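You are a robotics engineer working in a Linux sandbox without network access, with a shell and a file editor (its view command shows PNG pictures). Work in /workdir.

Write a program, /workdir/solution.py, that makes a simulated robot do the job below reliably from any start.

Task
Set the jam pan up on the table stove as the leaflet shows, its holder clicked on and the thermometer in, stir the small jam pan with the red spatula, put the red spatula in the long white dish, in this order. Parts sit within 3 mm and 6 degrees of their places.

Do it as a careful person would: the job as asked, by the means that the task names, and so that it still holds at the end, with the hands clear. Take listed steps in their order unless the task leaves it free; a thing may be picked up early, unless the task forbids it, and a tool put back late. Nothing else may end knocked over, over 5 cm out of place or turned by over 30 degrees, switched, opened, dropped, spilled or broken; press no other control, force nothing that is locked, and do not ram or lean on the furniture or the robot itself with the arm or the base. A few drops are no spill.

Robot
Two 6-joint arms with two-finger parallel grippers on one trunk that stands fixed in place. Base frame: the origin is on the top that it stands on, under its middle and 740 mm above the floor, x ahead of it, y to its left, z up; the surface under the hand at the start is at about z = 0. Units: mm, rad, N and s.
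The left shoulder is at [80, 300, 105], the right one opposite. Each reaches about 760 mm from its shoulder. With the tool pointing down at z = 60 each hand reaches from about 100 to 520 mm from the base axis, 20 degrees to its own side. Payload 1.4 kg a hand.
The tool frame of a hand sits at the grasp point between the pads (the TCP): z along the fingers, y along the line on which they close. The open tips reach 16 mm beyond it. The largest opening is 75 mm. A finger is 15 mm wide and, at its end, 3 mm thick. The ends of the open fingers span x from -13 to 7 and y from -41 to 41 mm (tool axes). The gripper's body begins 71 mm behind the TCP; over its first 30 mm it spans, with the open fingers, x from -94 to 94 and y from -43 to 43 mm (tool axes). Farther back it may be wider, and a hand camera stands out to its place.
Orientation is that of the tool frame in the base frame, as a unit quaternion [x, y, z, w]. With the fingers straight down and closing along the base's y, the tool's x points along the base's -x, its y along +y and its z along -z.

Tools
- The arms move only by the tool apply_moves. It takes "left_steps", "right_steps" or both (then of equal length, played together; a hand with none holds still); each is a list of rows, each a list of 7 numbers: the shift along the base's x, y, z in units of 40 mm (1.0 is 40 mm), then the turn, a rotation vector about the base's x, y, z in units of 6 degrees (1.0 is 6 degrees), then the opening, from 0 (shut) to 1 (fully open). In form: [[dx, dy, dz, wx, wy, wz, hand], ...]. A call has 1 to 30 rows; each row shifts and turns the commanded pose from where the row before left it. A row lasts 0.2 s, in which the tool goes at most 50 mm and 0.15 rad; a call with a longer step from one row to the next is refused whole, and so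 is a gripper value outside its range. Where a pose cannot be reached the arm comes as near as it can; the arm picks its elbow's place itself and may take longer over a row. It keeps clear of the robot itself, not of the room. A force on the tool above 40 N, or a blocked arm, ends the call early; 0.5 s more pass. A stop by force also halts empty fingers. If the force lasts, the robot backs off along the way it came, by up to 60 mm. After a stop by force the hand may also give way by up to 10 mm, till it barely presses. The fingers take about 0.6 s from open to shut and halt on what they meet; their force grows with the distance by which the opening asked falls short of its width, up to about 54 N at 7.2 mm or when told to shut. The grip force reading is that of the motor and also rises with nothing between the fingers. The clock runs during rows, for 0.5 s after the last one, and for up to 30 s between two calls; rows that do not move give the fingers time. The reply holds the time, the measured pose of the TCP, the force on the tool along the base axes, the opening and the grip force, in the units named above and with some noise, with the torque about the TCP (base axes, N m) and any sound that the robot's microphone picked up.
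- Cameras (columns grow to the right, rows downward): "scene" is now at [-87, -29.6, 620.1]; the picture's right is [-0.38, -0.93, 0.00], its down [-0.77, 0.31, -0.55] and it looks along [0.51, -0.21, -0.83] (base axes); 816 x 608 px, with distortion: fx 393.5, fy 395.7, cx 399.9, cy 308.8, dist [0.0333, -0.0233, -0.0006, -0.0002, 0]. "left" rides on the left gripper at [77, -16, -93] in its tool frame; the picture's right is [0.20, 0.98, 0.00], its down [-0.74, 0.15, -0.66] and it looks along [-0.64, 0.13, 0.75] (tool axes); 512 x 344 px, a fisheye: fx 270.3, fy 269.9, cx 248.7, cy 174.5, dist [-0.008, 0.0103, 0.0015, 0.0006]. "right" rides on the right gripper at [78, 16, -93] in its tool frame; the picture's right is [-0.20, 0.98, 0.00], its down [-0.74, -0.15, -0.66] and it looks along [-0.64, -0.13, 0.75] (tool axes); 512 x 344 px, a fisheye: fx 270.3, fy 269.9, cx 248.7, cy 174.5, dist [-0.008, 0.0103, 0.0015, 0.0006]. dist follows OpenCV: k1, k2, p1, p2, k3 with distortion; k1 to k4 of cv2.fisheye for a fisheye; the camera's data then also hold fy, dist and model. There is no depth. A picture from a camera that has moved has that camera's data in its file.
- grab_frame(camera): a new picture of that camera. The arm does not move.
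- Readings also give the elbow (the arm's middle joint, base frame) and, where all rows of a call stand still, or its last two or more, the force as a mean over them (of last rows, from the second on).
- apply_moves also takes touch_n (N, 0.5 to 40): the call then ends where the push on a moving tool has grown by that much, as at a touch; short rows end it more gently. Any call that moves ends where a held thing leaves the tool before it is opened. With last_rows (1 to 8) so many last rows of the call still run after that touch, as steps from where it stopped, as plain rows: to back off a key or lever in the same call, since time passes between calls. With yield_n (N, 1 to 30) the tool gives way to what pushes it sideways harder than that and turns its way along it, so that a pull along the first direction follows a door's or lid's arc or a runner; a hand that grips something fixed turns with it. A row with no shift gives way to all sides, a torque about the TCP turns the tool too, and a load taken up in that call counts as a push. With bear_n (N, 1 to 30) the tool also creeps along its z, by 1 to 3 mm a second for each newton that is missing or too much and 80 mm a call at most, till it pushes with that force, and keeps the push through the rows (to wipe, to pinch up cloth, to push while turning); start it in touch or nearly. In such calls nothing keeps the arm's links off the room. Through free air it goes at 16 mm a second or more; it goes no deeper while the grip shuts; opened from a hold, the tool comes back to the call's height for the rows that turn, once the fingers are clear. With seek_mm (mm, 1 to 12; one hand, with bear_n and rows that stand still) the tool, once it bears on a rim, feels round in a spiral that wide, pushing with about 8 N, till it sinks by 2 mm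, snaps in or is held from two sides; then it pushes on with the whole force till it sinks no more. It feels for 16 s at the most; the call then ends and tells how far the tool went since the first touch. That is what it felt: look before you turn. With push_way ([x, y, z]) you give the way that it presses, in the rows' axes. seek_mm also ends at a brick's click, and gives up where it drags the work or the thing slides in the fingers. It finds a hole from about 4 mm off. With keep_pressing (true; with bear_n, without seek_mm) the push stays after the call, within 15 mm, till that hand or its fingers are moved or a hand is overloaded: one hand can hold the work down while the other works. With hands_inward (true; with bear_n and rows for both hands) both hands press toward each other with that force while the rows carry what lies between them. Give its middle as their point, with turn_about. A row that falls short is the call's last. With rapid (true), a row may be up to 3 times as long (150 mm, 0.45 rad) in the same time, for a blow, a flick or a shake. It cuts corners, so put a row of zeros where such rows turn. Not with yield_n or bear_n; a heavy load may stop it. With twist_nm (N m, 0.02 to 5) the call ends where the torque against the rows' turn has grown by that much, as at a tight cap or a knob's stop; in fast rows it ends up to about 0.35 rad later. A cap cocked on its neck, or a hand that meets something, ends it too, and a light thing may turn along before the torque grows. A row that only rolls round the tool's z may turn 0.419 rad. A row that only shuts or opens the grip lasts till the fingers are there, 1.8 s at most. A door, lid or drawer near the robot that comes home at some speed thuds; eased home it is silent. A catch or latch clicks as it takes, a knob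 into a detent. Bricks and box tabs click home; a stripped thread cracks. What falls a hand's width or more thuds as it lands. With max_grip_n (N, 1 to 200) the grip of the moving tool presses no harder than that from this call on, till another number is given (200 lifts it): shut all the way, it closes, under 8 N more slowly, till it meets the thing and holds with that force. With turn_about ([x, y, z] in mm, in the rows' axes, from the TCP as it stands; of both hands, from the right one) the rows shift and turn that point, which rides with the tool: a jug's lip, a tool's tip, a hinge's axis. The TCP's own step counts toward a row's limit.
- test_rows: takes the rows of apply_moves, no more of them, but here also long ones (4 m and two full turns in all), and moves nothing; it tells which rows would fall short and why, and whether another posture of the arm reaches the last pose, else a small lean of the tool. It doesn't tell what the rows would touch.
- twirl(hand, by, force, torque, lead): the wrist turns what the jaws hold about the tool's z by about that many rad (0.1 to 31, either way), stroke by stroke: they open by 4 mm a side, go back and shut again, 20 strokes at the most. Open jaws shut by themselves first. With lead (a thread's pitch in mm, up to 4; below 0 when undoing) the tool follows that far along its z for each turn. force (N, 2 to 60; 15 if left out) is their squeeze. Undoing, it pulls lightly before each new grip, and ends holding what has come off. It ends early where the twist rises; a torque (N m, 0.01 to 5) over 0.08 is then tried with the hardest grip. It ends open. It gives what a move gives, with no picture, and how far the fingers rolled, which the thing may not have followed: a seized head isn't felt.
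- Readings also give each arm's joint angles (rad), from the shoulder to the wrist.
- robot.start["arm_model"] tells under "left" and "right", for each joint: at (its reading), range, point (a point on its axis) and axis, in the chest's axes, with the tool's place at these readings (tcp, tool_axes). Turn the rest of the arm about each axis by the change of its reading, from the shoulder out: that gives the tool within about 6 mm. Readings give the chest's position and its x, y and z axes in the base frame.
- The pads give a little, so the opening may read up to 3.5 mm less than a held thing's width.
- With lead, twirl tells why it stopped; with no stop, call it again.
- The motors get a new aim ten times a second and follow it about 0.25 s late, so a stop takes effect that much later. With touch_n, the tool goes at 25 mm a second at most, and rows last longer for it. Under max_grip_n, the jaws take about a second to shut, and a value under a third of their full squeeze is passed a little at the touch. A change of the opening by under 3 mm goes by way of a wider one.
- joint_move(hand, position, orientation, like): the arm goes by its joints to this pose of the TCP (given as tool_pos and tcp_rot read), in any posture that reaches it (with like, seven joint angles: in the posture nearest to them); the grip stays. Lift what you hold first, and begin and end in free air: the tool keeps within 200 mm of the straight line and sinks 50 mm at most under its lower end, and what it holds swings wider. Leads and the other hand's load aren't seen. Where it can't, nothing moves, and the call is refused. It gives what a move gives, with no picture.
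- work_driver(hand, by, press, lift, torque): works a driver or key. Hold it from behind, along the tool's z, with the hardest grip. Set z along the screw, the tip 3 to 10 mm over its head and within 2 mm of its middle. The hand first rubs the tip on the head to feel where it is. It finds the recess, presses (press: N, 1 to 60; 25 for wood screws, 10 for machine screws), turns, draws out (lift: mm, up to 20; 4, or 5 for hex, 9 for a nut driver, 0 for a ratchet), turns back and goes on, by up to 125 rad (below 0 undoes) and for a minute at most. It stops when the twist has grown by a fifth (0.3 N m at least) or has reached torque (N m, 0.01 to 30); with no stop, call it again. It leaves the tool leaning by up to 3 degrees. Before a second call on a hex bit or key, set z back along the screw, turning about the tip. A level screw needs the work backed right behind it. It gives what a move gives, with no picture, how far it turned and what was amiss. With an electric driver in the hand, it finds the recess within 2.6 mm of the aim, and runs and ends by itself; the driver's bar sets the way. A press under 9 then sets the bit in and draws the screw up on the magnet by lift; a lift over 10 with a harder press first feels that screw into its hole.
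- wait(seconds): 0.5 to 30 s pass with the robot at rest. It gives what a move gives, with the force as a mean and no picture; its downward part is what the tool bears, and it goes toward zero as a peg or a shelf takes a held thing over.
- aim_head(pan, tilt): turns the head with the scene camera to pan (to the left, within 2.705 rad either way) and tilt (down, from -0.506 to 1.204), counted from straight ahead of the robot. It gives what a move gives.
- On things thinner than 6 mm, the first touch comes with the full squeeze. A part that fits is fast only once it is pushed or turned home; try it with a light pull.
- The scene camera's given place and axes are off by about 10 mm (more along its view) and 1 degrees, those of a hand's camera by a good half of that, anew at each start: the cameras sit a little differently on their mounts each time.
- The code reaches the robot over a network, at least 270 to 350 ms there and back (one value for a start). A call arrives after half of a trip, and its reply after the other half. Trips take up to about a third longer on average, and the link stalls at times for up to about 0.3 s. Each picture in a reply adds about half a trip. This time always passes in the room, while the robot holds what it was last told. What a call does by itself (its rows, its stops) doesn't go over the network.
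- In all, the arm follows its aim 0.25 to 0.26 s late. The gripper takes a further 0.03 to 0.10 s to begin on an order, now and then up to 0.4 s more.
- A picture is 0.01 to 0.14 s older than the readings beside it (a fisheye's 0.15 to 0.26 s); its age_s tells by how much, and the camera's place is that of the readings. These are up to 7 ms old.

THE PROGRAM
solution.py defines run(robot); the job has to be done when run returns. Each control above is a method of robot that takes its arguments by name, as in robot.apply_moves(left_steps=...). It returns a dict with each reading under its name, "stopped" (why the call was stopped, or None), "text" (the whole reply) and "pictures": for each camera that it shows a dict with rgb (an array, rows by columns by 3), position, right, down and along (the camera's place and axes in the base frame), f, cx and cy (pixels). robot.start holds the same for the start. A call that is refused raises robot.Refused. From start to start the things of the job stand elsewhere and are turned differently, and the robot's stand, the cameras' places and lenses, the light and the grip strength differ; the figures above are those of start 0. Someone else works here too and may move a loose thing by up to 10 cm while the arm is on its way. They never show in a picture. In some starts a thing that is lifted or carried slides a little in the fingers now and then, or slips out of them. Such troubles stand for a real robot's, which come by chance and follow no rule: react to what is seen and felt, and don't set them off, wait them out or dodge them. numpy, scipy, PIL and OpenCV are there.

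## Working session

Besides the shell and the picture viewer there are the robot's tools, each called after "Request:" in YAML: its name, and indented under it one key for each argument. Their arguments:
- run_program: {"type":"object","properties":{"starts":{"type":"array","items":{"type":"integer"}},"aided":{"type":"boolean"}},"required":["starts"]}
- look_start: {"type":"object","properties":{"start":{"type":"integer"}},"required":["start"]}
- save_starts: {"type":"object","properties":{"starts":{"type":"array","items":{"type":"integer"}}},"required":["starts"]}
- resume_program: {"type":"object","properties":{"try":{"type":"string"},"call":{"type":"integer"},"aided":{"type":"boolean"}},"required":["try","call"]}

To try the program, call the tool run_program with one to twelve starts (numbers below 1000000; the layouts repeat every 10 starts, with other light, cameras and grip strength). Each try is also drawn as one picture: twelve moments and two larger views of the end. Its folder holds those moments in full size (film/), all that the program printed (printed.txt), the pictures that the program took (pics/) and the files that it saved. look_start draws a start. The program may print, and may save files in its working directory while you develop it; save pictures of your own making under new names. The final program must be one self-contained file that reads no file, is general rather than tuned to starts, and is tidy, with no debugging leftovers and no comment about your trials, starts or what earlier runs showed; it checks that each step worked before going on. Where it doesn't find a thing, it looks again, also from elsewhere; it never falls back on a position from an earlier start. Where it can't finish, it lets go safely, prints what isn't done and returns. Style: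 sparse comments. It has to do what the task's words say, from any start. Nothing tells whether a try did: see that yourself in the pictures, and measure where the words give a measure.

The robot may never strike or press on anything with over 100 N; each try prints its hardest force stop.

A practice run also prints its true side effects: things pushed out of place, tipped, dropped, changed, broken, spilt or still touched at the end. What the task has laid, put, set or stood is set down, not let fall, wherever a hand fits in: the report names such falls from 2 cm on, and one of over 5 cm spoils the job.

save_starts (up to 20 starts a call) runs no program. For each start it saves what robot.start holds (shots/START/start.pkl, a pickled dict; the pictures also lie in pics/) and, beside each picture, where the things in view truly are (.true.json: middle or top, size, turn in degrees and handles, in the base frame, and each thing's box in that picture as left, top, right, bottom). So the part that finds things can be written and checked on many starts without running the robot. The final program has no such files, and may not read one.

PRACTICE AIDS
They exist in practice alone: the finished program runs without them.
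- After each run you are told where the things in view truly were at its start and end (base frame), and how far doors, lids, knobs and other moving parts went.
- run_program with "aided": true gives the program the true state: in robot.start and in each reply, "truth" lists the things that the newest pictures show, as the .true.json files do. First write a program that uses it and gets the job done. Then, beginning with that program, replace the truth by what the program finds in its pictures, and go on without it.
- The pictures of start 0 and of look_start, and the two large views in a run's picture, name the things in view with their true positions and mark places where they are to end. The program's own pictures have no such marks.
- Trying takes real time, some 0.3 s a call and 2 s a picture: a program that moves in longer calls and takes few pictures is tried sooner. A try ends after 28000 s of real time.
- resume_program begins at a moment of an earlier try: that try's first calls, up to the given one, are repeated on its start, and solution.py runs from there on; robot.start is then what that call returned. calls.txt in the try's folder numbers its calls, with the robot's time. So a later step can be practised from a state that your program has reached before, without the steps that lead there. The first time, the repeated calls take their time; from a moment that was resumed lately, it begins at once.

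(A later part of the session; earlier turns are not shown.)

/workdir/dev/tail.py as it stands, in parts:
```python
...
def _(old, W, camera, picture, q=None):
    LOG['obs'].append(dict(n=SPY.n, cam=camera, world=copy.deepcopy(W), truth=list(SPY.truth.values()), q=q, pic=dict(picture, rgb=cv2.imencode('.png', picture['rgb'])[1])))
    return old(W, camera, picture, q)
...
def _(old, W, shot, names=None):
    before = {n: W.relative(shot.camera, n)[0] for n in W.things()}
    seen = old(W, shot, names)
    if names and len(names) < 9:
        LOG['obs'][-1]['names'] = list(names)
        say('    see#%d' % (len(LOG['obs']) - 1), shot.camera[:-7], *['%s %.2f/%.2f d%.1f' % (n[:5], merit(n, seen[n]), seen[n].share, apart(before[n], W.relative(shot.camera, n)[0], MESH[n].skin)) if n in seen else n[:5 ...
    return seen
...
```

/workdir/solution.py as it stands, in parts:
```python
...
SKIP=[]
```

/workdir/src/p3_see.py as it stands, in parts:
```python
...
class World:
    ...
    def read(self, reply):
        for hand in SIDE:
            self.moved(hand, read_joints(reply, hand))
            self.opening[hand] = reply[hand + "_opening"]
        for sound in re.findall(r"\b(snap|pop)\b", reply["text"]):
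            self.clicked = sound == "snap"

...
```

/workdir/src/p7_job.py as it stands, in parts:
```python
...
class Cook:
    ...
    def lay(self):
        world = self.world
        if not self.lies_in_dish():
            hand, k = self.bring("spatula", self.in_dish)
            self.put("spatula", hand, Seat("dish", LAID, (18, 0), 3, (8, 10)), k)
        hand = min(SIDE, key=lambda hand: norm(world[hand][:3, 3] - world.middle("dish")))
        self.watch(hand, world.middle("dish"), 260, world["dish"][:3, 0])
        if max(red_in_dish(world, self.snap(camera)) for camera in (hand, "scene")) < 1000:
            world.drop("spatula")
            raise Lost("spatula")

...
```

```bash
cd /workdir && cat src/p5_plan.py src/p6_move.py
```

```text
# Planning

class Trouble(Exception):
    """Something did not go as planned."""


class Lost(Trouble):
    def __init__(self, name):
        super().__init__(f"the {name} is not where it was")
        self.name = name


def block(x0, x1, y0, y1, z0, z1):
    def distance(P):
        d = np.maximum([x0, y0, z0] - P, P - [x1, y1, z1])
        return norm(d.clip(0), axis=-1) + np.minimum(d.max(-1), 0)
    return distance


def tube(r0, r1, z0, z1):
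    section = block(r0 or -r1, r1, -999, 999, z0, z1)
    return lambda P: section(np.stack([np.hypot(P[..., 0], P[..., 1]), 0 * P[..., 1], P[..., 2]], -1))


def around(count, solid):
    return [lambda P, R=R: solid(P @ R) for R in rot(np.outer(circle(count), UP))]


SOLIDS = {
    "stove": [block(-121, 121, -121, 121, 0, PLATE), block(59, 86, -132, -120, 16, 42), tube(0, 10, 0, 65),
              block(-3, 3, -28, -22, 0, 72)],
    "crown": [tube(0, 28, 0, 16)], "lid": [tube(0, 27, 0, 16)],
    "support": [tube(81, 88, 0, 8), *around(4, block(36, 87, -3, 3, 29, 35)), *around(4, block(81, 87, -3, 3, 0, 43))],
    "pan": [tube(73, 77, 0, 75), tube(0, 75, 0, 40), *around(2, block(75, 110, -33, 33, 63, 72)),
            block(-16, 16, 76, 82, 53, 74)],
    "holder": [block(-18, 18, -14, 2, 0, 28), block(-9, 9, 2, 14, 2, 32)],
    "thermometer": [block(-14, 14, -5, 5, 0, 205)],
    "spatula": [block(-26, 26, -3, 3, 0, 75), block(-9, 9, -4, 4, 75, 250)],
    "dish": [block(-145, 145, -45, 45, 0, DISH_FLOOR), *around(2, block(-145, 145, 41, 45, 0, 15)),
             *around(2, block(138, 145, -45, 45, 0, 15))]}


def gap_to(name, P):
    return np.min([solid(P) for solid in SOLIDS[name]], 0)


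Grip = namedtuple("Grip", "grasps costs widths opening force weight")
Places = namedtuple("Places", "poses costs sweep slant", defaults=[0.55])
BACK_OFF = shift(z=-45)
Pinch = namedtuple("Pinch", "spots tilts depths width aside", defaults=[0])


def make_grip(name, force, weight, *kinds):
    """Tool poses on a thing. Each kind has spots (y along the closing line, z toward the upright hand),
    tilts in degrees, depths of the fingertips below the spot, the width between the fingers and how far aside they go."""
    grasps, costs, widths = map(np.array, zip(*[
        (spot @ turn(UP, flip) @ shift(kind.aside) @ turn(Y_AXIS, PI - tilt) @ shift(depth / 7, 0, depth - 15),
         1.5 * np.sin(tilt) ** 2 + 2 * (depth != kind.depths[0]) + rank, kind.width)
        for rank, kind in enumerate(Pinch(*kind) for kind in kinds)
        for spot, flip, tilt, depth in product(kind.spots, circle(2), np.radians(kind.tilts), kind.depths)]))
    palm = xf_balls(grasps, np.r_[palm_balls("left"), palm_balls("right")])
    free = (gap_to(name, palm[..., :3]) - palm[..., 3]).min(1) > 4
    return Grip(grasps[free], costs[free], widths[free], min(widths.max() + 20, 75), force, weight)


ACROSS, FLAT = turn(UP, PI / 2), turn(Y_AXIS, PI / 2)
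GRIPS = {name: make_grip(name, *rest) for name, *rest in (
    ("crown", 30, 2.4, (turn(UP, np.radians(range(30, 151, 15))) @ shift(z=10), [-15, 0, 15, 28], [6], 57.6)),
    ("lid", 25, 0.9, (turn(UP, circle(12)[:6]) @ shift(z=12), [0, 14, 26], [3.5], 52.8)),
    ("support", 200, 2.6, (turn(UP, circle(4)) @ shift(54, 0, 32), [-15, 0, 15, 30], [13], 5.8)),
    ("pan", 200, 6.2, (turn(UP, np.radians([-38, 38, *range(135, 226, 15)])) @ shift(0, 76, 62) @ turn(X_AXIS, -2 * DEG),
                     [0, 10, 20, 30], [15], 3.1)),
    ("holder", 200, 0, ([shift(0, -5.5, 24) @ ACROSS], range(-20, 51, 10), [4], 35.8),
     ([shift(z=25)], [10, 20, 30], [3], 27.7, -8)),
    ("thermometer", 25, 0.5, (shift(z=[75, 120, 187]) @ ACROSS @ FLAT, range(0, 360, 10), [10, 3], 28.7),
     (shift(z=[120, 160, 187]) @ FLAT, range(0, 360, 10), [14], 9.5)),
    ("spatula", 200, 0.4, (shift(z=[130, 230]) @ ACROSS @ FLAT, range(0, 360, 15), [10, 3], 19.6),
     (shift(z=[130, 230]) @ FLAT, range(0, 360, 15), [14], 8.6)))}


def lifted(*heights):
    return shift(z=np.array(heights, float))


class Planner:
    """Knows what is in the way, and chooses grasps, routes and lookouts."""

    def __init__(self, world):
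        self.world, self.first, self.meetings, self.variety = world, {}, {}, 0.0
        self.unknown = np.ones(TABLE.shape[:2], np.uint8)
        self.height, self.room = np.full(TABLE.shape[:2], 115.0), [tube(0, 45, 0, 900)]

    def cells(self, P):
        return np.clip((P[:, :2] - TABLE[0, 0]) / GRAIN, 0, np.array(TABLE.shape[:2]) - 1).astype(np.int32)

    def footprint(self, name):
        return cv2.convexHull(self.cells(xf(self.world[name], MESH[name].skin))[:, ::-1].copy())

    def map_room(self):
        """Takes all that lies away from the job's things for clutter, and what lies beyond them for walls."""
        world, spots = self.world, []
        for name in world.things():
            self.first.setdefault(name, world[name])
            spots.append(xf(world[name], MESH[name].skin))
            cv2.fillConvexPoly(self.unknown, self.footprint(name), 0)
        spots, dish = np.concatenate(spots), world.middle("dish")
        self.unknown[TABLE[..., 0] < spots[:, 0].min() + 30] = 0
        self.height = np.clip(1.6 * (GRAIN * cv2.distanceTransform(self.unknown, cv2.DIST_L2, 3) - 25), BOARD, 115)
        cv2.fillConvexPoly(self.height, self.footprint("dish"), 0)
        for name in world.fallen:
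            floor = float(np.clip(xf(world[name], MESH[name].skin)[:, 2].min() - 2, -2, BOARD))
            cv2.polylines(self.height, [self.footprint(name)], True, floor, 30)
        low, high, far = min(spots[:, 1].min(), -300) - 140, max(spots[:, 1].max(), 300) + 140, spots[:, 0].max()
        self.room[1:] = [lambda P: -block(-165 - 25 * self.variety, far + 100, low, high, -999, 660)(P),
                         lambda P: np.maximum(0.8 * (far - 80 - P[:, 0]) + 0.6 * P[:, 2], 155 - np.abs(P[:, 1] - dish[1]))]

    def clearance(self, balls, without=()):
        """How far sets of balls stay from the room and from the things."""
        P = balls[..., :3].reshape(-1, 3)
        gap = np.min([P[:, 2] - self.height[tuple(self.cells(P).T)]] + [solid(P) for solid in self.room], 0)
        for name in set(self.world.things()) - set(without):
            T, mesh = self.world[name], MESH[name]
            near = np.flatnonzero(norm(P - xf(T, mesh.middle), axis=1) < mesh.radius + 90)
            if len(near):
                gap[near] = np.minimum(gap[near], gap_to(name, xf(inv(T), P[near])))
        return (gap.reshape(balls.shape[:-1]) - balls[..., 3] * 1.15).min(-1)

    def carried(self, hand):
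        """Balls in the tool's frame that cover its fingers and what they hold."""
        world = self.world
        skins = [xf(inv(world[hand]) @ world[name], MESH[name].skin) for name in world.riders(hand)]
        return np.concatenate([finger_balls(world.opening[hand])] + [dots(skin) for skin in skins])

    def freedom(self, hand, other_postures=()):
        """A function that tells how far postures keep an arm and its load from everything else."""
        world, other, carried = self.world, OTHER[hand], self.carried(hand)
        neighbour = np.concatenate(world.balls(other, np.array([world.posture(other), *other_postures]), self.carried(other)))
        foot = np.array([[60, 300 * SIDE[hand], 40, 60]])

        def gaps(q):
            balls = world.balls(hand, q, carried)
            return np.min([self.clearance(balls[:, 3:], world.riders(hand)), ball_gap(balls, neighbour) - 22,
                           ball_gap(balls[:, 13:], balls[:, :8]) - 8, ball_gap(balls[:, 13:], foot)], 0)
        return gaps

    def within_limits(self, hand, q):
        offset = self.world.values[hand + " joints"]
        return np.clip(q, Q_LOW + offset + 0.04, Q_HIGH + offset - 0.04)

    def route(self, hand, goal):
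        """Postures between which an arm can go straight to a goal; a pan stays level."""
        world, start, gaps = self.world, self.world.posture(hand), self.freedom(hand)
        level = world.local["pan"] if "pan" in world.riders(hand) else None
        ends = np.array([start, goal])
        end_gaps, end_spots = gaps(ends), world.tool(hand, ends)[:, :3, 3]

        def risk(q):
            T = world.tool(hand, q)
            wanted = np.minimum(end_gaps - 2 + 0.25 * norm(T[:, None, :3, 3] - end_spots, axis=2), 25).min(1)
            short = wanted - gaps(q)
            if level is not None:
                short = np.maximum(short, 3 * (np.arccos((T @ level)[:, 2, 2].clip(-1, 1)) / DEG - 7))
            return np.where(short > np.maximum(0.7 * wanted, 3), np.inf, short.clip(0) / 30)

        for count in (0, 40, 150, 400):
            T = world.tool(hand, start + RANDOM.random((count + 1, 1)) * (goal - start))
            offsets = RANDOM.normal(size=(count + 1, 3)) * count ** 0.5 * [6, 6, 4] + [-20, 0, 50]
            if level is None:
                vias = world.reach(hand, pose(p=offsets) @ T)[0] + RANDOM.normal(size=(count + 1, 6)) * count / 1500
            else:
                T = T @ level
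                T = pose(p=T[:, :3, 3] + offsets) @ turn(UP, heading(T) + RANDOM.normal(0, 0.2, count + 1))
                vias = world.reach(hand, T @ inv(level))[0]
            vias = self.within_limits(hand, vias)
            nodes = np.r_[ends, vias[np.isfinite(risk(vias))][:count]]
            lengths = norm((nodes[:, None] - nodes) * [1, 1, 1, 0.6, 0.5, 0.4], axis=2) + 0.05
            costs, checked = lengths.copy(), set()
            for _ in range(20 + count):
                totals, before = dijkstra(costs, indices=1, return_predecessors=True)
                if totals[0] > lengths[0, 1] + 0.02 + count / 30:
                    break
                path = [0]
                while path[-1] != 1:
                    path.append(before[path[-1]])
                legs = set(zip(path, path[1:])) - checked
                if not legs:
                    return nodes[path[1:]]
                for i, j in legs:
                    costs[i, j] = costs[j, i] = lengths[i, j] + risk(
                        np.linspace(nodes[i], nodes[j], int(lengths[i, j] / 0.03) + 2)[1:-1]).sum()
                    checked |= {(i, j), (j, i)}
        raise Trouble(f"the {hand} arm finds no free way")

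    def refuge(self, hand, other_postures=()):
        """A folded posture well clear of the things and of the other arm's coming postures."""
        q = self.within_limits(hand, np.radians(RANDOM.normal([-15, -25, 95, 70, 90, 0], [35, 18, 18, 15, 15, 20], (250, 6))))
        gaps = self.freedom(hand, other_postures)(q)
        return q[np.argmin(norm(q - self.world.posture(hand), axis=1) - gaps.clip(None, 45) / 5)]

    def lookout(self, hand, point, across, least, room):
        """A free posture from which the hand's camera sees a point, looking square to the direction across."""
        world, other = self.world, OTHER[hand]
        q = self.within_limits(hand, RANDOM.uniform(Q_LOW, Q_HIGH, (120000, 6)) * [0.65, 1, 1, 1, 1, 1])
        cameras = world.tool(hand, q) @ world.local[hand + " camera"]
        distance, rays = norm(point - cameras[:, :3, 3], axis=1), unit(point - cameras[:, :3, 3])
        aside = norm((np.einsum("ni,nij->nj", rays, cameras[:, :3, :3]) - [0, -0.27, 0.96]) / [0.5, 0.17, 0.5], axis=1)
        costs = (distance / 100 + 0.3 * norm(q - world.posture(hand), axis=1) + 6 * (rays @ across) ** 2
                 + 4 * (rays[:, 2] + 0.6) ** 2 + aside ** 2)
        best = np.flatnonzero((aside < 1) & (distance > least) & (rays[:, 2] < 0))
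        usual, margin = world.reach(hand, world.tool(hand, q[best]))
        best = best[(margin > 0.12) & (norm(usual - q[best], axis=1) < 0.01)]
        best = best[np.argsort(costs[best])]
        gaps, screen = self.freedom(hand), world.balls(other, world.posture(other))
        for k in np.array_split(best, len(best) // 30 + 1):
            sight = dots(np.linspace(point - 60 * rays[k], cameras[k, :3, 3], 12, axis=1))
            clear = np.minimum(ball_gap(sight, screen) - 15, self.clearance(sight, [*world.riders(other), "thermometer"]))
            free = (gaps(q[k]) > room) & (clear > 5)
            if free.any():
                return q[k[free.argmax()]]
        return self.refuge(hand)

    def grasp_costs(self, hand, name, places, grasps):
        """How awkward it is to take or leave a thing at each place with each grasp."""
        world = self.world
        tools = (places.poses[:, None] @ grasps)[:, :, None]
        q, margin = world.reach(hand, np.concatenate([tools @ BACK_OFF, places.sweep @ tools], 2))
        margin = margin.min(2)
        costs, ok = np.full(margin.shape, np.inf), margin > 0.02 - 0.02 * self.variety
        ok &= np.abs(tools[:, :, 0, 2, 1]) <= places.slant
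        balls = world.balls(hand, q[ok], finger_balls(GRIPS[name].opening))[:, :, 3:]
        gap = self.clearance(balls, [name, *world.riders(name)]).min(1)
        gap = np.minimum(gap, ball_gap(balls[:, 0, 10:25], balls[:, 0, :5]) - 8)
        costs[ok] = np.where(gap > -1, 0.12 / margin[ok].clip(0.015) + 5 / (gap.clip(-1) + 2), np.inf)
        return costs + np.reshape(places.costs, (-1, 1))

    def table_stops(self, name):
        """Free places on the boards at which a thing can be set down for a new grasp."""
        if name not in ("pan", "holder", "crown", "support"):
            return Places(np.zeros((0, 4, 4)), 0, lifted(0))
        pan, support, crown = (self.first[other][:3, 3] for other in ("pan", "support", "crown"))
        spots = np.array([pan, 0.75 * pan + 0.25 * support, 0.45 * pan + 0.55 * support, crown]) * [1, 1, 0]
        poses = np.concatenate(pose(p=spots + BOARD * UP)[:, None] @ turn(UP, circle(24)))
        skins = xf_balls(shift(z=15) @ poses, dots(MESH[name].skin))
        return Places(poses[self.clearance(skins, [name]) > 12], 5, lifted(0, 40))

    def handovers(self, name):
        """The cost of passing a thing between each left and each right grasp, and where to do it."""
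        if name not in self.meetings:
            count, grip = 400, GRIPS[name]
            poses = pose(Rotation.from_quat(RANDOM.normal(size=(count, 4))).as_matrix(),
                         RANDOM.uniform([220, -130, 180], [450, 130, 400], (count, 3))) @ pose(p=-MESH[name].middle)
            places = Places(poses[self.clearance(xf_balls(poses, dots(MESH[name].skin)), [name]) > 40], 2, lifted(0), 1)
            left, right = (np.float32(self.grasp_costs(hand, name, places, grip.grasps)) for hand in SIDE)
            bodies = [xf_balls(grip.grasps, np.r_[palm_balls(hand), finger_balls(grip.opening)[::3]]) for hand in SIDE]
            gap = np.array([ball_gap(body, bodies[1]) for body in bodies[0]])
            best = np.array([(column[:, None] + right).argmin(0) for column in left.T])
            costs = np.take_along_axis(left.T, best, 1) + np.take_along_axis(right, best, 0)
            self.meetings[name] = np.where(gap > 25, costs + 40 / gap.clip(25), np.inf), places.poses[best]
        return self.meetings[name]

    def plan(self, name, goal, afterwards=None):
        """The next step that brings a thing to a goal: its kind, the hand, the index of its grasp or place, and the place."""
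        world, grip, holder = self.world, GRIPS[name], self.world.holder_of(name)
        grasps, entry, steps = {hand: grip.grasps.copy() for hand in SIDE}, {}, {}
        held = norm((grip.grasps - inv(world.local[name])) * [1, 1, 1, 0.02], axis=(1, 2)).argmin()
        choice = grip.costs + self.variety * RANDOM.random(len(grip.costs))
        for rider in world.riders(name):
            body = xf_balls(inv(world[rider]) @ world[name] @ grip.grasps, np.r_[palm_balls("left"), finger_balls(grip.opening)])
            choice[(gap_to(rider, body[..., :3]) - body[..., 3]).min(1) < 10] = np.inf
        for hand in SIDE:
            entry[hand] = np.full(len(grip.grasps), np.inf)
            if hand == holder:
                entry[hand][held], grasps[hand][held] = 0, inv(world.local[name])
            elif not holder:
                way = norm(world.reach(hand, world[name] @ grip.grasps @ BACK_OFF)[0] - world.posture(hand), axis=1)
                here = Places(world[name][None], 0, lifted(0, 30))
                entry[hand] = self.grasp_costs(hand, name, here, grip.grasps)[0] + choice + way.clip(0, 0.5)
            steps[hand] = {"finish": self.grasp_costs(hand, name, goal, grasps[hand])}
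            if afterwards:
                steps[hand]["finish"] += self.grasp_costs(hand, name, afterwards, grasps[hand]).min(0).clip(0, 15)

        def remaining(hand):
            return np.min([costs.min(0, initial=np.inf) for costs in steps[hand].values()], 0)

        if min((entry[hand] + remaining(hand)).min() for hand in SIDE) > 8:
            stops = self.table_stops(name)
            at_stop = {hand: self.grasp_costs(hand, name, stops, grasps[hand]) for hand in SIDE}
            for _ in range(2):
                onward = {hand: remaining(hand) + choice for hand in SIDE}
                from_stop = np.min([(at_stop[hand] + onward[hand]).min(1) for hand in SIDE], 0)
                for hand in SIDE:
                    steps[hand]["rest"] = at_stop[hand] + from_stop[:, None]
                    if name in LONG:
                        passing = self.handovers(name)[0]
                        steps[hand]["pass"] = (passing.T if hand == "left" else passing) + onward[OTHER[hand]][:, None]
        hand = min(SIDE, key=lambda hand: (entry[hand] + remaining(hand)).min())
        totals = entry[hand] + remaining(hand)
        if np.isinf(totals.min()):
            raise Trouble(f"no grasp brings the {name} to its place")
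        if not holder:
            return "take", hand, totals.argmin(), None
        kind = min(steps[hand], key=lambda kind: steps[hand][kind][:, held].min(initial=np.inf))
        k = steps[hand][kind][:, held].argmin()
        if kind == "pass":
            return kind, hand, k, self.handovers(name)[1][(held, k) if hand == "left" else (k, held)]
        return kind, hand, k, (stops if kind == "rest" else goal).poses[k]


# Moving

FRICTION, FRICTION_PER_LOAD = np.radians([[0.48, 0.45, 0.52, 0.72, 0.82, 0.82], [0, 0.08, 0.08, 0.2, 0, 0]])
STIFFNESS = np.array([80, 75, 100, 9, 10, 10])
# This change of posture hardly moves the tool, so the least noise in the aim shows in it.
STRETCH = np.radians([0, 1, -2, 1, 0, 0])
EMPTY = 1.5
LEAST_STEP = np.radians([0.03, 0.04, 0.04, 0.06, 0.08, 0.15])


class Arm:
    """One arm. Its joints are soft and sticky, so each is led by learnt shares of offset, friction and load."""

    def __init__(self, robot, world, hand):
        self.robot, self.world, self.hand = robot, world, hand
        self.aim, self.jaws = fk(hand, world.q[hand]), 75.0
        self.lead = np.tile([0.0, 1, 1], (6, 1))
        self.doubt = np.diag(6 * [0.3 * DEG, 0.3, 0.3]) ** 2
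        self.bearing = 0.0

    def play(self, aims, **options):
        """Sends a row of aims; tells whether the arm took them all."""
        rows = []
        for T in aims:
            step = np.r_[(T - self.aim)[:3, 3] / 40, six(T @ inv(self.aim))[3:] / (6 * DEG)]
            parts = int(max(norm(step[:3]) / 1.24, norm(step[3:]) / 1.42)) + 1
            rows += [(step / parts).tolist() + [float(self.jaws / 75)]] * parts
            self.aim = T
        for first in range(0, len(rows), 30):
            try:
                reply = self.robot.apply_moves(**{self.hand + "_steps": rows[first:first + 30]}, **options)
            except self.robot.Refused:
                self.reset_aim()
                return False
            self.world.read(reply)
            if reply["stopped"]:
                self.adopt_pose()
                raise Trouble(f"the {self.hand} arm {reply['stopped']}")
            if "out of reach" in reply["text"]:
                self.reset_aim()
                return False
            if "leant on" in reply["text"] and not options:
                self.reset_aim()
                raise Trouble(f"the {self.hand} arm touches something")
        return True

    def reset_aim(self):
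        T = fk(self.hand, self.world.q[self.hand])
        with suppress(self.robot.Refused):
            self.world.read(self.robot.joint_move(hand=self.hand, position=T[:3, 3].tolist(),
                                                  orientation=Rotation.from_matrix(T[:3, :3]).as_quat().tolist()))
        self.adopt_pose()

    def adopt_pose(self):
        self.aim = fk(self.hand, self.world.q[self.hand])
        self.doubt += np.diag(6 * [DEG, 0, 0]) ** 2

    def resistance(self, q, way):
        """For each joint: a unit offset, and the angles lost to friction and to the force on the hand's load."""
        world, riders = self.world, self.world.riders(self.hand)
        at = xf(world.local[riders[0]], MESH[riders[0]].middle)[0] if riders else np.zeros(3)
        load = torques(self.hand, q, [(6, self.bearing, at)])
        friction = FRICTION + FRICTION_PER_LOAD * np.abs(load + torques(self.hand, q, LINK_WEIGHTS))
        return np.c_[np.ones(6), friction * way, -load / STIFFNESS]

    def follow(self, path, pace=1.0, free=True):
        """Goes through postures and comes to rest on the last; free tells that nothing is touched."""
        world, hand = self.world, self.hand
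        path = np.vstack([world.posture(hand), path])
        path = np.concatenate(np.linspace(path[:-1], path[1:], 5, axis=1))
        steps = np.diff(fk(hand, path), axis=0)
        effort = np.r_[0, np.max([norm(steps[:, :3, 3], axis=1) / 44, norm(steps[:, :3, :3], axis=(1, 2)) / 0.19,
                                  np.abs(np.diff(path, axis=0)).max(1) / 0.2], 0).cumsum()] / pace
        calls = int(effort[-1] / 22) + 1
        count = int(effort[-1] / calls + min(effort[-1], 2)) + 1
        speeds = np.minimum(np.arange(1, count + 1), np.arange(count, 0, -1)).clip(0, 3)
        for call in range(calls):
            at = (call + speeds.cumsum() / speeds.sum()) * effort[-1] / calls
            self.drive(np.array([np.interp(at, effort, column) for column in path.T]).T, free)

    def drive(self, postures, free):
        world, hand = self.world, self.hand
        before, at, way, aims = world.q[hand], world.posture(hand), np.zeros(6), []
        for q in postures:
            going = np.abs(q - at) > LEAST_STEP
            way[going], at[going] = np.sign(q - at)[going], q[going]
            motors = at - world.bend(hand, at - world.bend(hand, at)) + BACKLASH * way
            motors = np.where(way == 0, before, motors)
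            terms = self.resistance(q, way)
            aims.append(motors + np.sum(self.lead * terms, 1))
        aims = np.clip(aims + aims[-1:], Q_LOW + 0.005, Q_HIGH - 0.005)
        arrived = self.play(fk(hand, aims))
        if not arrived and np.abs(motors - world.q[hand]).max() > 0.15:
            raise Trouble(f"the {hand} arm falls short of its aim")
        if world.riders(hand) and world.opening[hand] < EMPTY:
            raise Trouble(f"the {hand} hand has lost its load")
        if free and arrived:
            self.learn(motors - world.q[hand], terms, np.abs(motors - before).max())

    def learn(self, shortfall, terms, distance):
        self.doubt += np.diag(6 * [DEG, 1, 0.3]) ** 2 * (0.03 ** 2 + 0.12 ** 2 * min(distance / 0.4, 1))
        moved = terms[:, 1] != 0
        H = (np.eye(6)[:, :, None] * terms).reshape(6, 18)[moved]
        q = self.world.q[self.hand]
        waver = STRETCH[moved] * 0.4 / max(norm((fk(self.hand, q + STRETCH) - fk(self.hand, q))[:3, 3]), 1.5)
        noise = np.eye(len(H)) * (0.07 * DEG) ** 2 + np.outer(waver, waver)
        gain = self.doubt @ H.T @ np.linalg.inv(H @ self.doubt @ H.T + noise)
        self.lead += (gain @ shortfall[moved].clip(-2 * DEG, 2 * DEG)).reshape(6, 3)
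        self.lead[:, 1:] = self.lead[:, 1:].clip(0.4, 2.5)
        self.doubt -= gain @ H @ self.doubt

    def nudge(self, T):
        """Makes a small correction, with a run-up that sets the sticking joints sliding."""
        self.drive(self.world.reach(self.hand, T)[0] - np.outer([0.8, 0.8, 0.8, 0.4, 0], STRETCH), True)

    def glide(self, T, pace=0.4, free=True):
        """Goes to a true tool pose in a straight line."""
        here = self.world[self.hand]
        path, margin = self.world.reach(self.hand, here @ twist(np.linspace(0, six(inv(here) @ T), 7)[1:]))
        if margin.min() < -0.2:
            raise Trouble(f"the {self.hand} arm does not reach")
        self.follow(path, pace, free)

    def grip(self, opening, force=200):
        self.jaws = opening
        self.play([self.aim], max_grip_n=force)
```

```bash
cd /workdir && sed -i 's/for camera in (hand, "scene")) < 1000:/for camera in (hand, "scene")) < 1700:/' src/p7_job.py && python dev/mk.py && cat dev/mk.py dev/tail.py dev/s.sh dev/w.sh dev/ed.py
```

```text
1995 lines
"""mk.py [stop=NAME] [resume=RUN:NAME] | final"""
import sys,glob
src=''.join(open(f).read() for f in sorted(glob.glob('/workdir/src/p*.py')))
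a=dict(x.split('=') for x in sys.argv[1:] if '=' in x)
if 'final' not in sys.argv:
    order=['crown','lid','support','pan','holder','thermometer','stir','lay']
    res,skip=None,[]
    if 'resume' in a:
        r,n=a['resume'].split(':');res=f'/workdir/runs/{r}/state_{n}.pkl';skip=order[:order.index(n)]
        import pickle;print('call',pickle.load(open(res,'rb'))[3])
    src+=open('/workdir/dev/tail.py').read()+f"STOP={a.get('stop')!r}\nRESUME={res!r}\nSKIP={skip!r}\n"
    if 'extra' in a: src+=open('/workdir/dev/'+a['extra']).read()
compile(src,'s','exec');open('/workdir/solution.py','w').write(src);print(src.count('\n'),'lines')


# ---- development harness ----
import pickle, copy, time, traceback, sys, os
np.set_printoptions(precision=1, suppress=True, linewidth=200)
TRUE={'stove':('table stove',[0,-6,35.5]),'crown':('brass burner crown',[0,0,8]),'lid':('small burner lid',[0,0,8]),'support':('pan support',[0,0,21.5]),
   'pan':('small jam pan',[0,3.2,37.5]),'holder':('thermometer holder',[0,0,16]),'thermometer':('sugar thermometer',[0,0,102.5]),'spatula':('red spatula',[0,0,125])}
def sixd(T): return six(T)*[1,1,1,1/DEG,1/DEG,1/DEG]
class Spy:
    def __init__(s, robot):
        s.r, s.start, s.Refused, s.n, s.t, s.truth = robot, robot.start, robot.Refused, 0, 0, {}
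    def __getattr__(s, name):
        def call(**k):
            s.n += 1
            r = getattr(s.r, name)(**k)
            s.t = r.get('time', s.t)
            if name == 'grab_frame':
                s.truth.update({t['name']: t for t in r.get('truth', [])})
            else:
                s.reply = r
                odd = [l for l in r['text'].split('\n') if l.split(':')[0] not in KNOWN and 'joints allow' not in l and 'mean force' not in l and 'stops so far' not in l]
                if odd or r['stopped']: say('  TEXT', r['stopped'], ' | '.join(odd)[:400])
            return r
        return call
KNOWN = set()
LOG = {'obs': [], 'drive': []}
def say(*a): print('%d %.0f' % (SPY.n, SPY.t), *a, flush=True)
def hook(cls, name):
    def deco(f):
        old = getattr(cls, name)
        setattr(cls, name, lambda self, *a, **k: f(old, self, *a, **k))
    return deco
@hook(World, 'shot')
def _(old, W, camera, picture, q=None):
    LOG['obs'].append(dict(n=SPY.n, cam=camera, world=copy.deepcopy(W), truth=list(SPY.truth.values()), q=q, pic=dict(picture, rgb=cv2.imencode('.png', picture['rgb'])[1])))
    return old(W, camera, picture, q)
@hook(World, 'observe')
def _(old, W, shot, names=None):
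    before = {n: W.relative(shot.camera, n)[0] for n in W.things()}
    seen = old(W, shot, names)
    if names and len(names) < 9:
        LOG['obs'][-1]['names'] = list(names)
        say('    see#%d' % (len(LOG['obs']) - 1), shot.camera[:-7], *['%s %.2f/%.2f d%.1f' % (n[:5], merit(n, seen[n]), seen[n].share, apart(before[n], W.relative(shot.camera, n)[0], MESH[n].skin)) if n in seen else n[:5] + ' --' for n in dict.fromkeys(names)])
    return seen
@hook(Arm, 'drive')
def _(old, A, postures, free):
    lead = A.lead.copy()
    old(A, postures, free)
    W, h = A.world, A.hand
    say('    go', h[0], len(postures), W[h][:3, 3].round(), 'off', (W[h] - W.tool(h, postures[-1]))[:3, 3], 'F', np.round(SPY.reply[h + '_force']), 'op', W.opening[h])
@hook(Arm, 'grip')
def _(old, A, *a):
    old(A, *a); say('   grip', A.hand, a, A.world.opening[A.hand], SPY.reply[A.hand + '_finger_force'])
@hook(Planner, 'plan')
def _(old, P, name, *a):
    r = old(P, name, *a); say('PLAN', name, r[:3]); return r
@hook(Cook, 'steer')
def _(old, C, hand, target, *a, **k):
    n = SPY.n
    try: return old(C, hand, target, *a, **k)
    finally: say('  steer', SPY.n - n, 'calls', sixd(inv(C.world[hand]) @ target()))
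def save_state(C, tag):
    if os.path.exists('state_%s.pkl' % tag): return
    arms = {h: {k: v for k, v in vars(a).items() if k != 'robot'} for h, a in C.arms.items()}
    pickle.dump((C.world.__dict__, {k: v for k, v in vars(C.planner).items() if k in ('first', 'unknown')}, {h: {k: v for k, v in a.items() if k != 'world'} for h, a in arms.items()}, SPY.n, SPY.first), open('state_%s.pkl' % tag, 'wb'))
    say('STATE', tag, 'cpu %.0f' % time.process_time())
@hook(Cook, 'fit')
def _(old, C, name):
    if name in SKIP: return
    save_state(C, name)
    if name == STOP: raise KeyboardInterrupt
    old(C, name)
for _n in ('stir', 'lay'):
    @hook(Cook, _n)
    def _(old, C, name=_n):
        if name in SKIP: return
        save_state(C, name)
        if name == STOP: raise KeyboardInterrupt
        old(C)
def true_seat(n):
    b = SEATS[n].base
    if TRUE[n][0] not in SPY.truth: return ''
    A, B = SPY.truth[TRUE[n][0]], SPY.truth[TRUE[b][0]]
    d = rot([0, 0, -B['yaw'] * DEG]) @ (np.array(A['centre']) - B['centre'])
    return 'TRUE %s yaw %.0f tilt %.0f' % (d[:2] + TRUE[b][1][:2] - TRUE[n][1][:2] - SEATS[n].poses[0][:2, 3], wrap((A['yaw'] - B['yaw']) * DEG) / DEG, A['tilt']) + ' z %s' % A['foot_top_z']
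@hook(Cook, 'seated')
def _(old, C, n, *a):
    r = old(C, n, *a); W, s = C.world, SEATS[n]
    if W.parent[n] == s.base and LOG.get('last') != (n, SPY.n):
        LOG['last'] = n, SPY.n
        e = min((C.misfit(n, p) for p in W[s.base] @ s.poses), key=lambda e: norm(e[3:])); R = W[s.base][:3, :3]
        say(' SEATED', n, r, e[:3] @ R, e[3:] @ R / DEG, true_seat(n))
    return r
@hook(Cook, 'check_pan')
def _(old, C):
    if 'holder' not in SKIP: old(C)
@hook(Cook, 'recover')
def _(old, C, trouble):
    say('TROUBLE', trouble)
    if not isinstance(trouble, Trouble): traceback.print_exception(trouble, file=sys.stdout)
    old(C, trouble)
@hook(Cook, 'search')
def _(old, C, name):
    old(C, name); say('FOUND', name, sixd(C.world[name]))
@hook(Cook, 'survey')
def _(old, C):
    if not RESUME: return old(C)
    w, p, arms, SPY.n, _ = STATE
    vars(C.world).update(w); vars(C.planner).update(p); C.planner.map_room()
    for h in SIDE: vars(C.arms[h]).update(arms[h])
real_run = run
def run(robot):
    global SPY, STATE
    SPY = Spy(robot)
    if RESUME:
        STATE = pickle.load(open(RESUME, 'rb')); SPY.start = STATE[-1]
    SPY.first = SPY.start
    KNOWN.update(SPY.start)
    try: real_run(SPY)
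    except KeyboardInterrupt: pass
    except Exception: traceback.print_exc(file=sys.stdout)
    finally:
        for o in LOG['obs']: o['world'] = vars(o['world'])
        pickle.dump(LOG, open('log.pkl', 'wb')); say('END cpu %.0f' % time.process_time()); print(' ' * 2500)
#!/bin/bash
# s.sh run-prefix : condensed logs
for d in /workdir/runs/$1*; do echo "== $(basename $d)"; grep -E "${2:-SEATED|TROUBLE|FOUND|TEXT|Error|Stopped|Done|END|line [0-9]}" $d/printed.txt | sed 's/  */ /g; s/\[ /[/g; s/\.\([] ]\)/\1/g; s/\.0\([],]\)/\1/g; s/np.int64//; s/SEATED //; s/^\([0-9]*\) [0-9]* /\1 /' | uniq | cut -c1-170; done
#!/bin/bash
awk -v a=$2 -v b=$3 '$1>=a && $1<=b' /workdir/runs/$1/printed.txt | grep -E "${4:-.}" | sed 's/  */ /g; s/\[ /[/g; s/\.\([] ]\)/\1/g; s/ stove.*//; s/np.int64//; s/^\([0-9]*\) [0-9]* /\1 /; s/ op 75.0//' | cut -c1-${5:-130}
def edit(f,*pairs):
    f='/workdir/src/'+f.replace('.py','')+'.py';s=open(f).read()
    for a,b in zip(pairs[::2],pairs[1::2]):
        if isinstance(a,tuple):
            i=s.index(a[0]);j=s.index(a[1],i) if a[1] else len(s);s=s[:i]+b+s[j:]
        else:
            assert s.count(a)==1,(s.count(a),a);s=s.replace(a,b)
    open(f,'w').write(s)
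```

```bash
cd /workdir && cat src/p4_find.py
```

```text
# Finding things

CELL, GRAIN = 50, 2.5
TABLE = np.stack(np.meshgrid(-100 + GRAIN * np.arange(9 * CELL), -1125 + GRAIN * np.arange(16 * CELL), indexing="ij"), -1)


def ground(world, point, name):
    """The height of what a thing at a point would lie on."""
    if name in ("stove", "dish"):
        return 0.0
    for other, top in (("stove", PLATE), ("dish", DISH_FLOOR)):
        if other in world.local and (np.abs(xf(inv(world[other]), point)[0]) < MESH[other].corners.max(0))[:2].all():
            return top
    return BOARD


def edge_maps(shot, height, paints):
    """Seen from straight above: how well each spot passes for the border of a paint, in each of 16 directions."""
    Q = xf(inv(shot.T), np.dstack([TABLE, np.full(TABLE.shape[:2], height)])[2::5, 2::5])
    size = TABLE.shape[1::-1]
    uv = shot.lens(Q)
    blind = ~shot.inside(Q) | shot.under_arm(Q) | shot.under_gripper(uv)
    blind = cv2.resize(np.uint8(blind), size, interpolation=cv2.INTER_NEAREST) > 0
    lab = cv2.remap(shot.lab, cv2.resize(np.float32(uv), size), None, cv2.INTER_LINEAR)
    contrast = cv2.morphologyEx(lab, cv2.MORPH_GRADIENT, np.ones((3, 3))) ** 2 @ np.ones(3, np.float32)
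    contrast /= contrast + 30
    tones, maps = tone(lab), []
    for paint in paints:
        like = likeness(tones, *PAINTS[paint])
        down, across = (cv2.Sobel(like, -1, dx, 1 - dx, ksize=5) / 44 * contrast for dx in (0, 1))
        for a in circle(16):
            step = -np.cos(a) * down - np.sin(a) * across - np.abs(np.sin(a) * down - np.cos(a) * across) * 0.5
            step = cv2.blur(cv2.dilate(np.sqrt(np.float32(step).clip(0, 1)), np.ones((3, 3))), (3, 3))
            maps.append(np.where(blind, 60, 255 * step).astype(np.uint8))
    return np.array(maps)


def guesses(world, shot, name, rests, near=None):
    """Scored poses at which a thing's silhouette fits a picture."""
    mesh, eye, pad = MESH[name], shot.T[:3, 3], 2 * CELL
    paints = np.unique(mesh.paints)
    base = ground(world, np.zeros(3) if near is None else near, name)
    height = base + xf(rests[0], mesh.middle)[0, 2]
    maps = np.pad(edge_maps(shot, height, paints), ((0, 0), (pad, pad), (pad, pad)))
    windows = np.lib.stride_tricks.sliding_window_view(maps, (CELL, CELL), (1, 2))
    span = 2 * PI / PARTS[name].symmetry
    turns = np.concatenate([turn(UP, np.arange(0, span, 7 / mesh.radius)) @ rest for rest in rests])
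    turns[:, :2, 3] -= xf(turns, mesh.middle[None])[:, 0, :2]
    found = []
    for i, j in product(range(CELL, 7 * CELL, CELL), range(2 * CELL, 14 * CELL, CELL)):
        centre = np.r_[TABLE[i + CELL // 2, j + CELL // 2], base]
        if near is not None and norm((centre - near)[:2]) > 230:
            continue
        if unit(eye - centre)[2] < 0.3 or not shot.inside(xf(inv(shot.T), centre), -40)[0]:
            continue
        for T in shift(*centre) @ turns:
            P, D, N, paint = mesh.edge_points(xf(inv(T), eye)[0], 0.004, 110)
            rim = N.any(1)
            rays, D, N = xf(T, P[rim]) - eye, D[rim] @ T[:3, :3].T, N[rim] @ T[:3, :3].T
            at = (eye[:2] + rays[:, :2] * (height - eye[2]) / rays[:, 2:] - centre[:2]) / GRAIN
            at = np.rint(at).clip(-pad, pad).astype(int) + [i + pad, j + pad]
            out = np.cross(rays, D)
            out *= np.sign(np.sum(out * N, 1))[:, None]
            way = np.rint(np.arctan2(out[:, 1], out[:, 0]) * 8 / PI).astype(int) % 16
            score = windows[16 * np.searchsorted(paints, paint[rim]) + way, at[:, 0], at[:, 1]].sum(0, np.uint16)
            best = np.array(np.unravel_index(score.argmax(), score.shape))
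            found.append((score.max() / rim.sum(), shift(*(best - CELL // 2) * GRAIN) @ T))
    found = sorted(found, key=lambda item: -item[0])[:40]
    rays = [xf(T, mesh.middle)[0] - eye for _, T in found]
    return [(score, shift(*ray * (ground(world, eye + ray, name) - base) / ray[2]) @ T)
            for (score, T), ray in zip(found, rays)]


def locate(world, shots, name, rests, near=None):
    """Looks for a thing all over some pictures and enters it where they agree on it."""
    skin, radius = MESH[name].skin, MESH[name].radius
    found = [guess for shot in shots for guess in guesses(world, world.recall(shot), name, rests, near)]
    others = set(world.things()) - {name, "pan", "dish", *world.riders(name)}
    beliefs = dict(world.local), dict(world.parent), world.P.copy()
    tried, best = [], (0.0,)
    for _, T in sorted(found, key=lambda guess: -guess[0]):
        if len(tried) > 7 + 3 * len(rests) or best[0] > 0.95:
            break
        if (any(norm(xf(T - K, skin), axis=1).max() < 0.3 * radius for K in tried)
                or any(np.mean(gap_to(other, xf(inv(world[other]) @ T, skin)) < 0) > 0.1 for other in others)):
            continue
        tried.append(T)
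        world.enter(name, T, 5, 300 / radius)
        fits = [(shot, world.measure(world.recall(shot), name, False)) for shot in shots]
        fits = [(merit(name, fit), fit.share ** 2, shot, fit) for shot, fit in fits if fit]
        total = sum(m * w for m, w, *_ in fits) / (sum(w for _, w, *_ in fits) + 0.2)
        if total > best[0]:
            best = total, T, *max(fits, key=lambda f: f[0] * f[1])[2:]
    if best[0] < 0.66:
        world.local, world.parent, world.P = beliefs
        return False
    _, T, shot, fit = best
    world.enter(name, T, 15, 600 / radius)
    world.believe(world.recall(shot), name, fit)
    world.recall(shots[-1])
    return True


def notch_votes(world, shot):
    """How much the crown's top stands out from its neighbourhood, all round its edge."""
    probe = np.array(list(product(np.linspace(-4.5, 4.5, 13), (-22, -23.5, -25), [16.3])))
    Q = xf(world.relative(shot.camera, "crown")[0] @ turn(UP, circle(72)), probe)
    spots = Q.mean(1)
    hidden = ~shot.inside(spots, 12) | shot.under_arm(spots) | shot.under_gripper(shot.lens(Q)).any(1)
    for tris in world.screens(shot, "crown"):
        hidden |= behind(spots, tris)
    colour = cv2.remap(shot.lab, np.float32(shot.lens(Q)), None, cv2.INTER_LINEAR).mean(1)
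    colour[hidden] = np.nan
    votes = np.sum((colour - np.roll(colour, 5, 0)) * (colour - np.roll(colour, -5, 0)), 1)
    return gaussian_filter1d(np.nan_to_num(votes).clip(0) ** 0.5, 1, mode="wrap")


def red_in_dish(world, shot):
    """How many square millimetres of the dish's inside show red."""
    spots = np.array(list(product(range(-135, 136, 5), range(-40, 41, 5), [8])))
    Q = xf(world.relative(shot.camera, "dish")[0], spots)
    colours = cv2.remap(shot.lab, np.float32(shot.lens(Q))[None], None, cv2.INTER_LINEAR)[0]
    return 25 * np.sum((likeness(tone(colours), *PAINTS["red"]) > 0.4) & shot.inside(Q) & ~shot.under_arm(Q))


def turn_votes(world, shot, name):
    """How much a picture speaks for each of the turns in which a thing's body looks the same."""
    if name == "crown":
        return notch_votes(world, shot)
    T, screens, votes = world.relative(shot.camera, name)[0], world.screens(shot, name), []
    for spin in turn(UP, circle(PARTS[name].symmetry)):
        outline = Outline(shot, MESH[name], T @ spin, screens, 2500)
        marked = np.isin(outline.paints, ["white", "black", "red"])
        r, quality = outline.offsets(1.5) if marked.any() else np.zeros((2, outline.count))
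        votes.append(np.sum((quality * np.exp(-0.5 * (r / 1.3) ** 2) - 0.25)[marked]))
    return np.array(votes)


def review(world, shots, names, former=None):
    """Refines things by pictures, and tells by knob, ribs and notch which way stove, pan and crown face."""
    votes = {}
    for shot in shots:
        for name in {"stove", "pan", "crown"} & set(world.observe(world.recall(shot), names)):
            votes[name] = votes.get(name, 0) + turn_votes(world, shot, name)
    for name, tally in votes.items():
        spins = circle(len(tally))
        if name in (former or {}):
            tally = tally + 2 * np.cos(heading(world[name]) + spins - heading(former[name]))
        world.attach(name, world.parent[name], 0, 3 * (name == "crown"), spins[tally.argmax()])
```

```bash
cd /workdir && python - <<'E'
s=open('dev/tail.py').read()
s=s.replace("""def _(old, C):
    if 'holder' not in SKIP: old(C)""","""def _(old, C, *a):
    if 'holder' not in SKIP or a: old(C, *a)""")
open('dev/tail.py','w').write(s)
E
python dev/mk.py
```

```text
1995 lines
```

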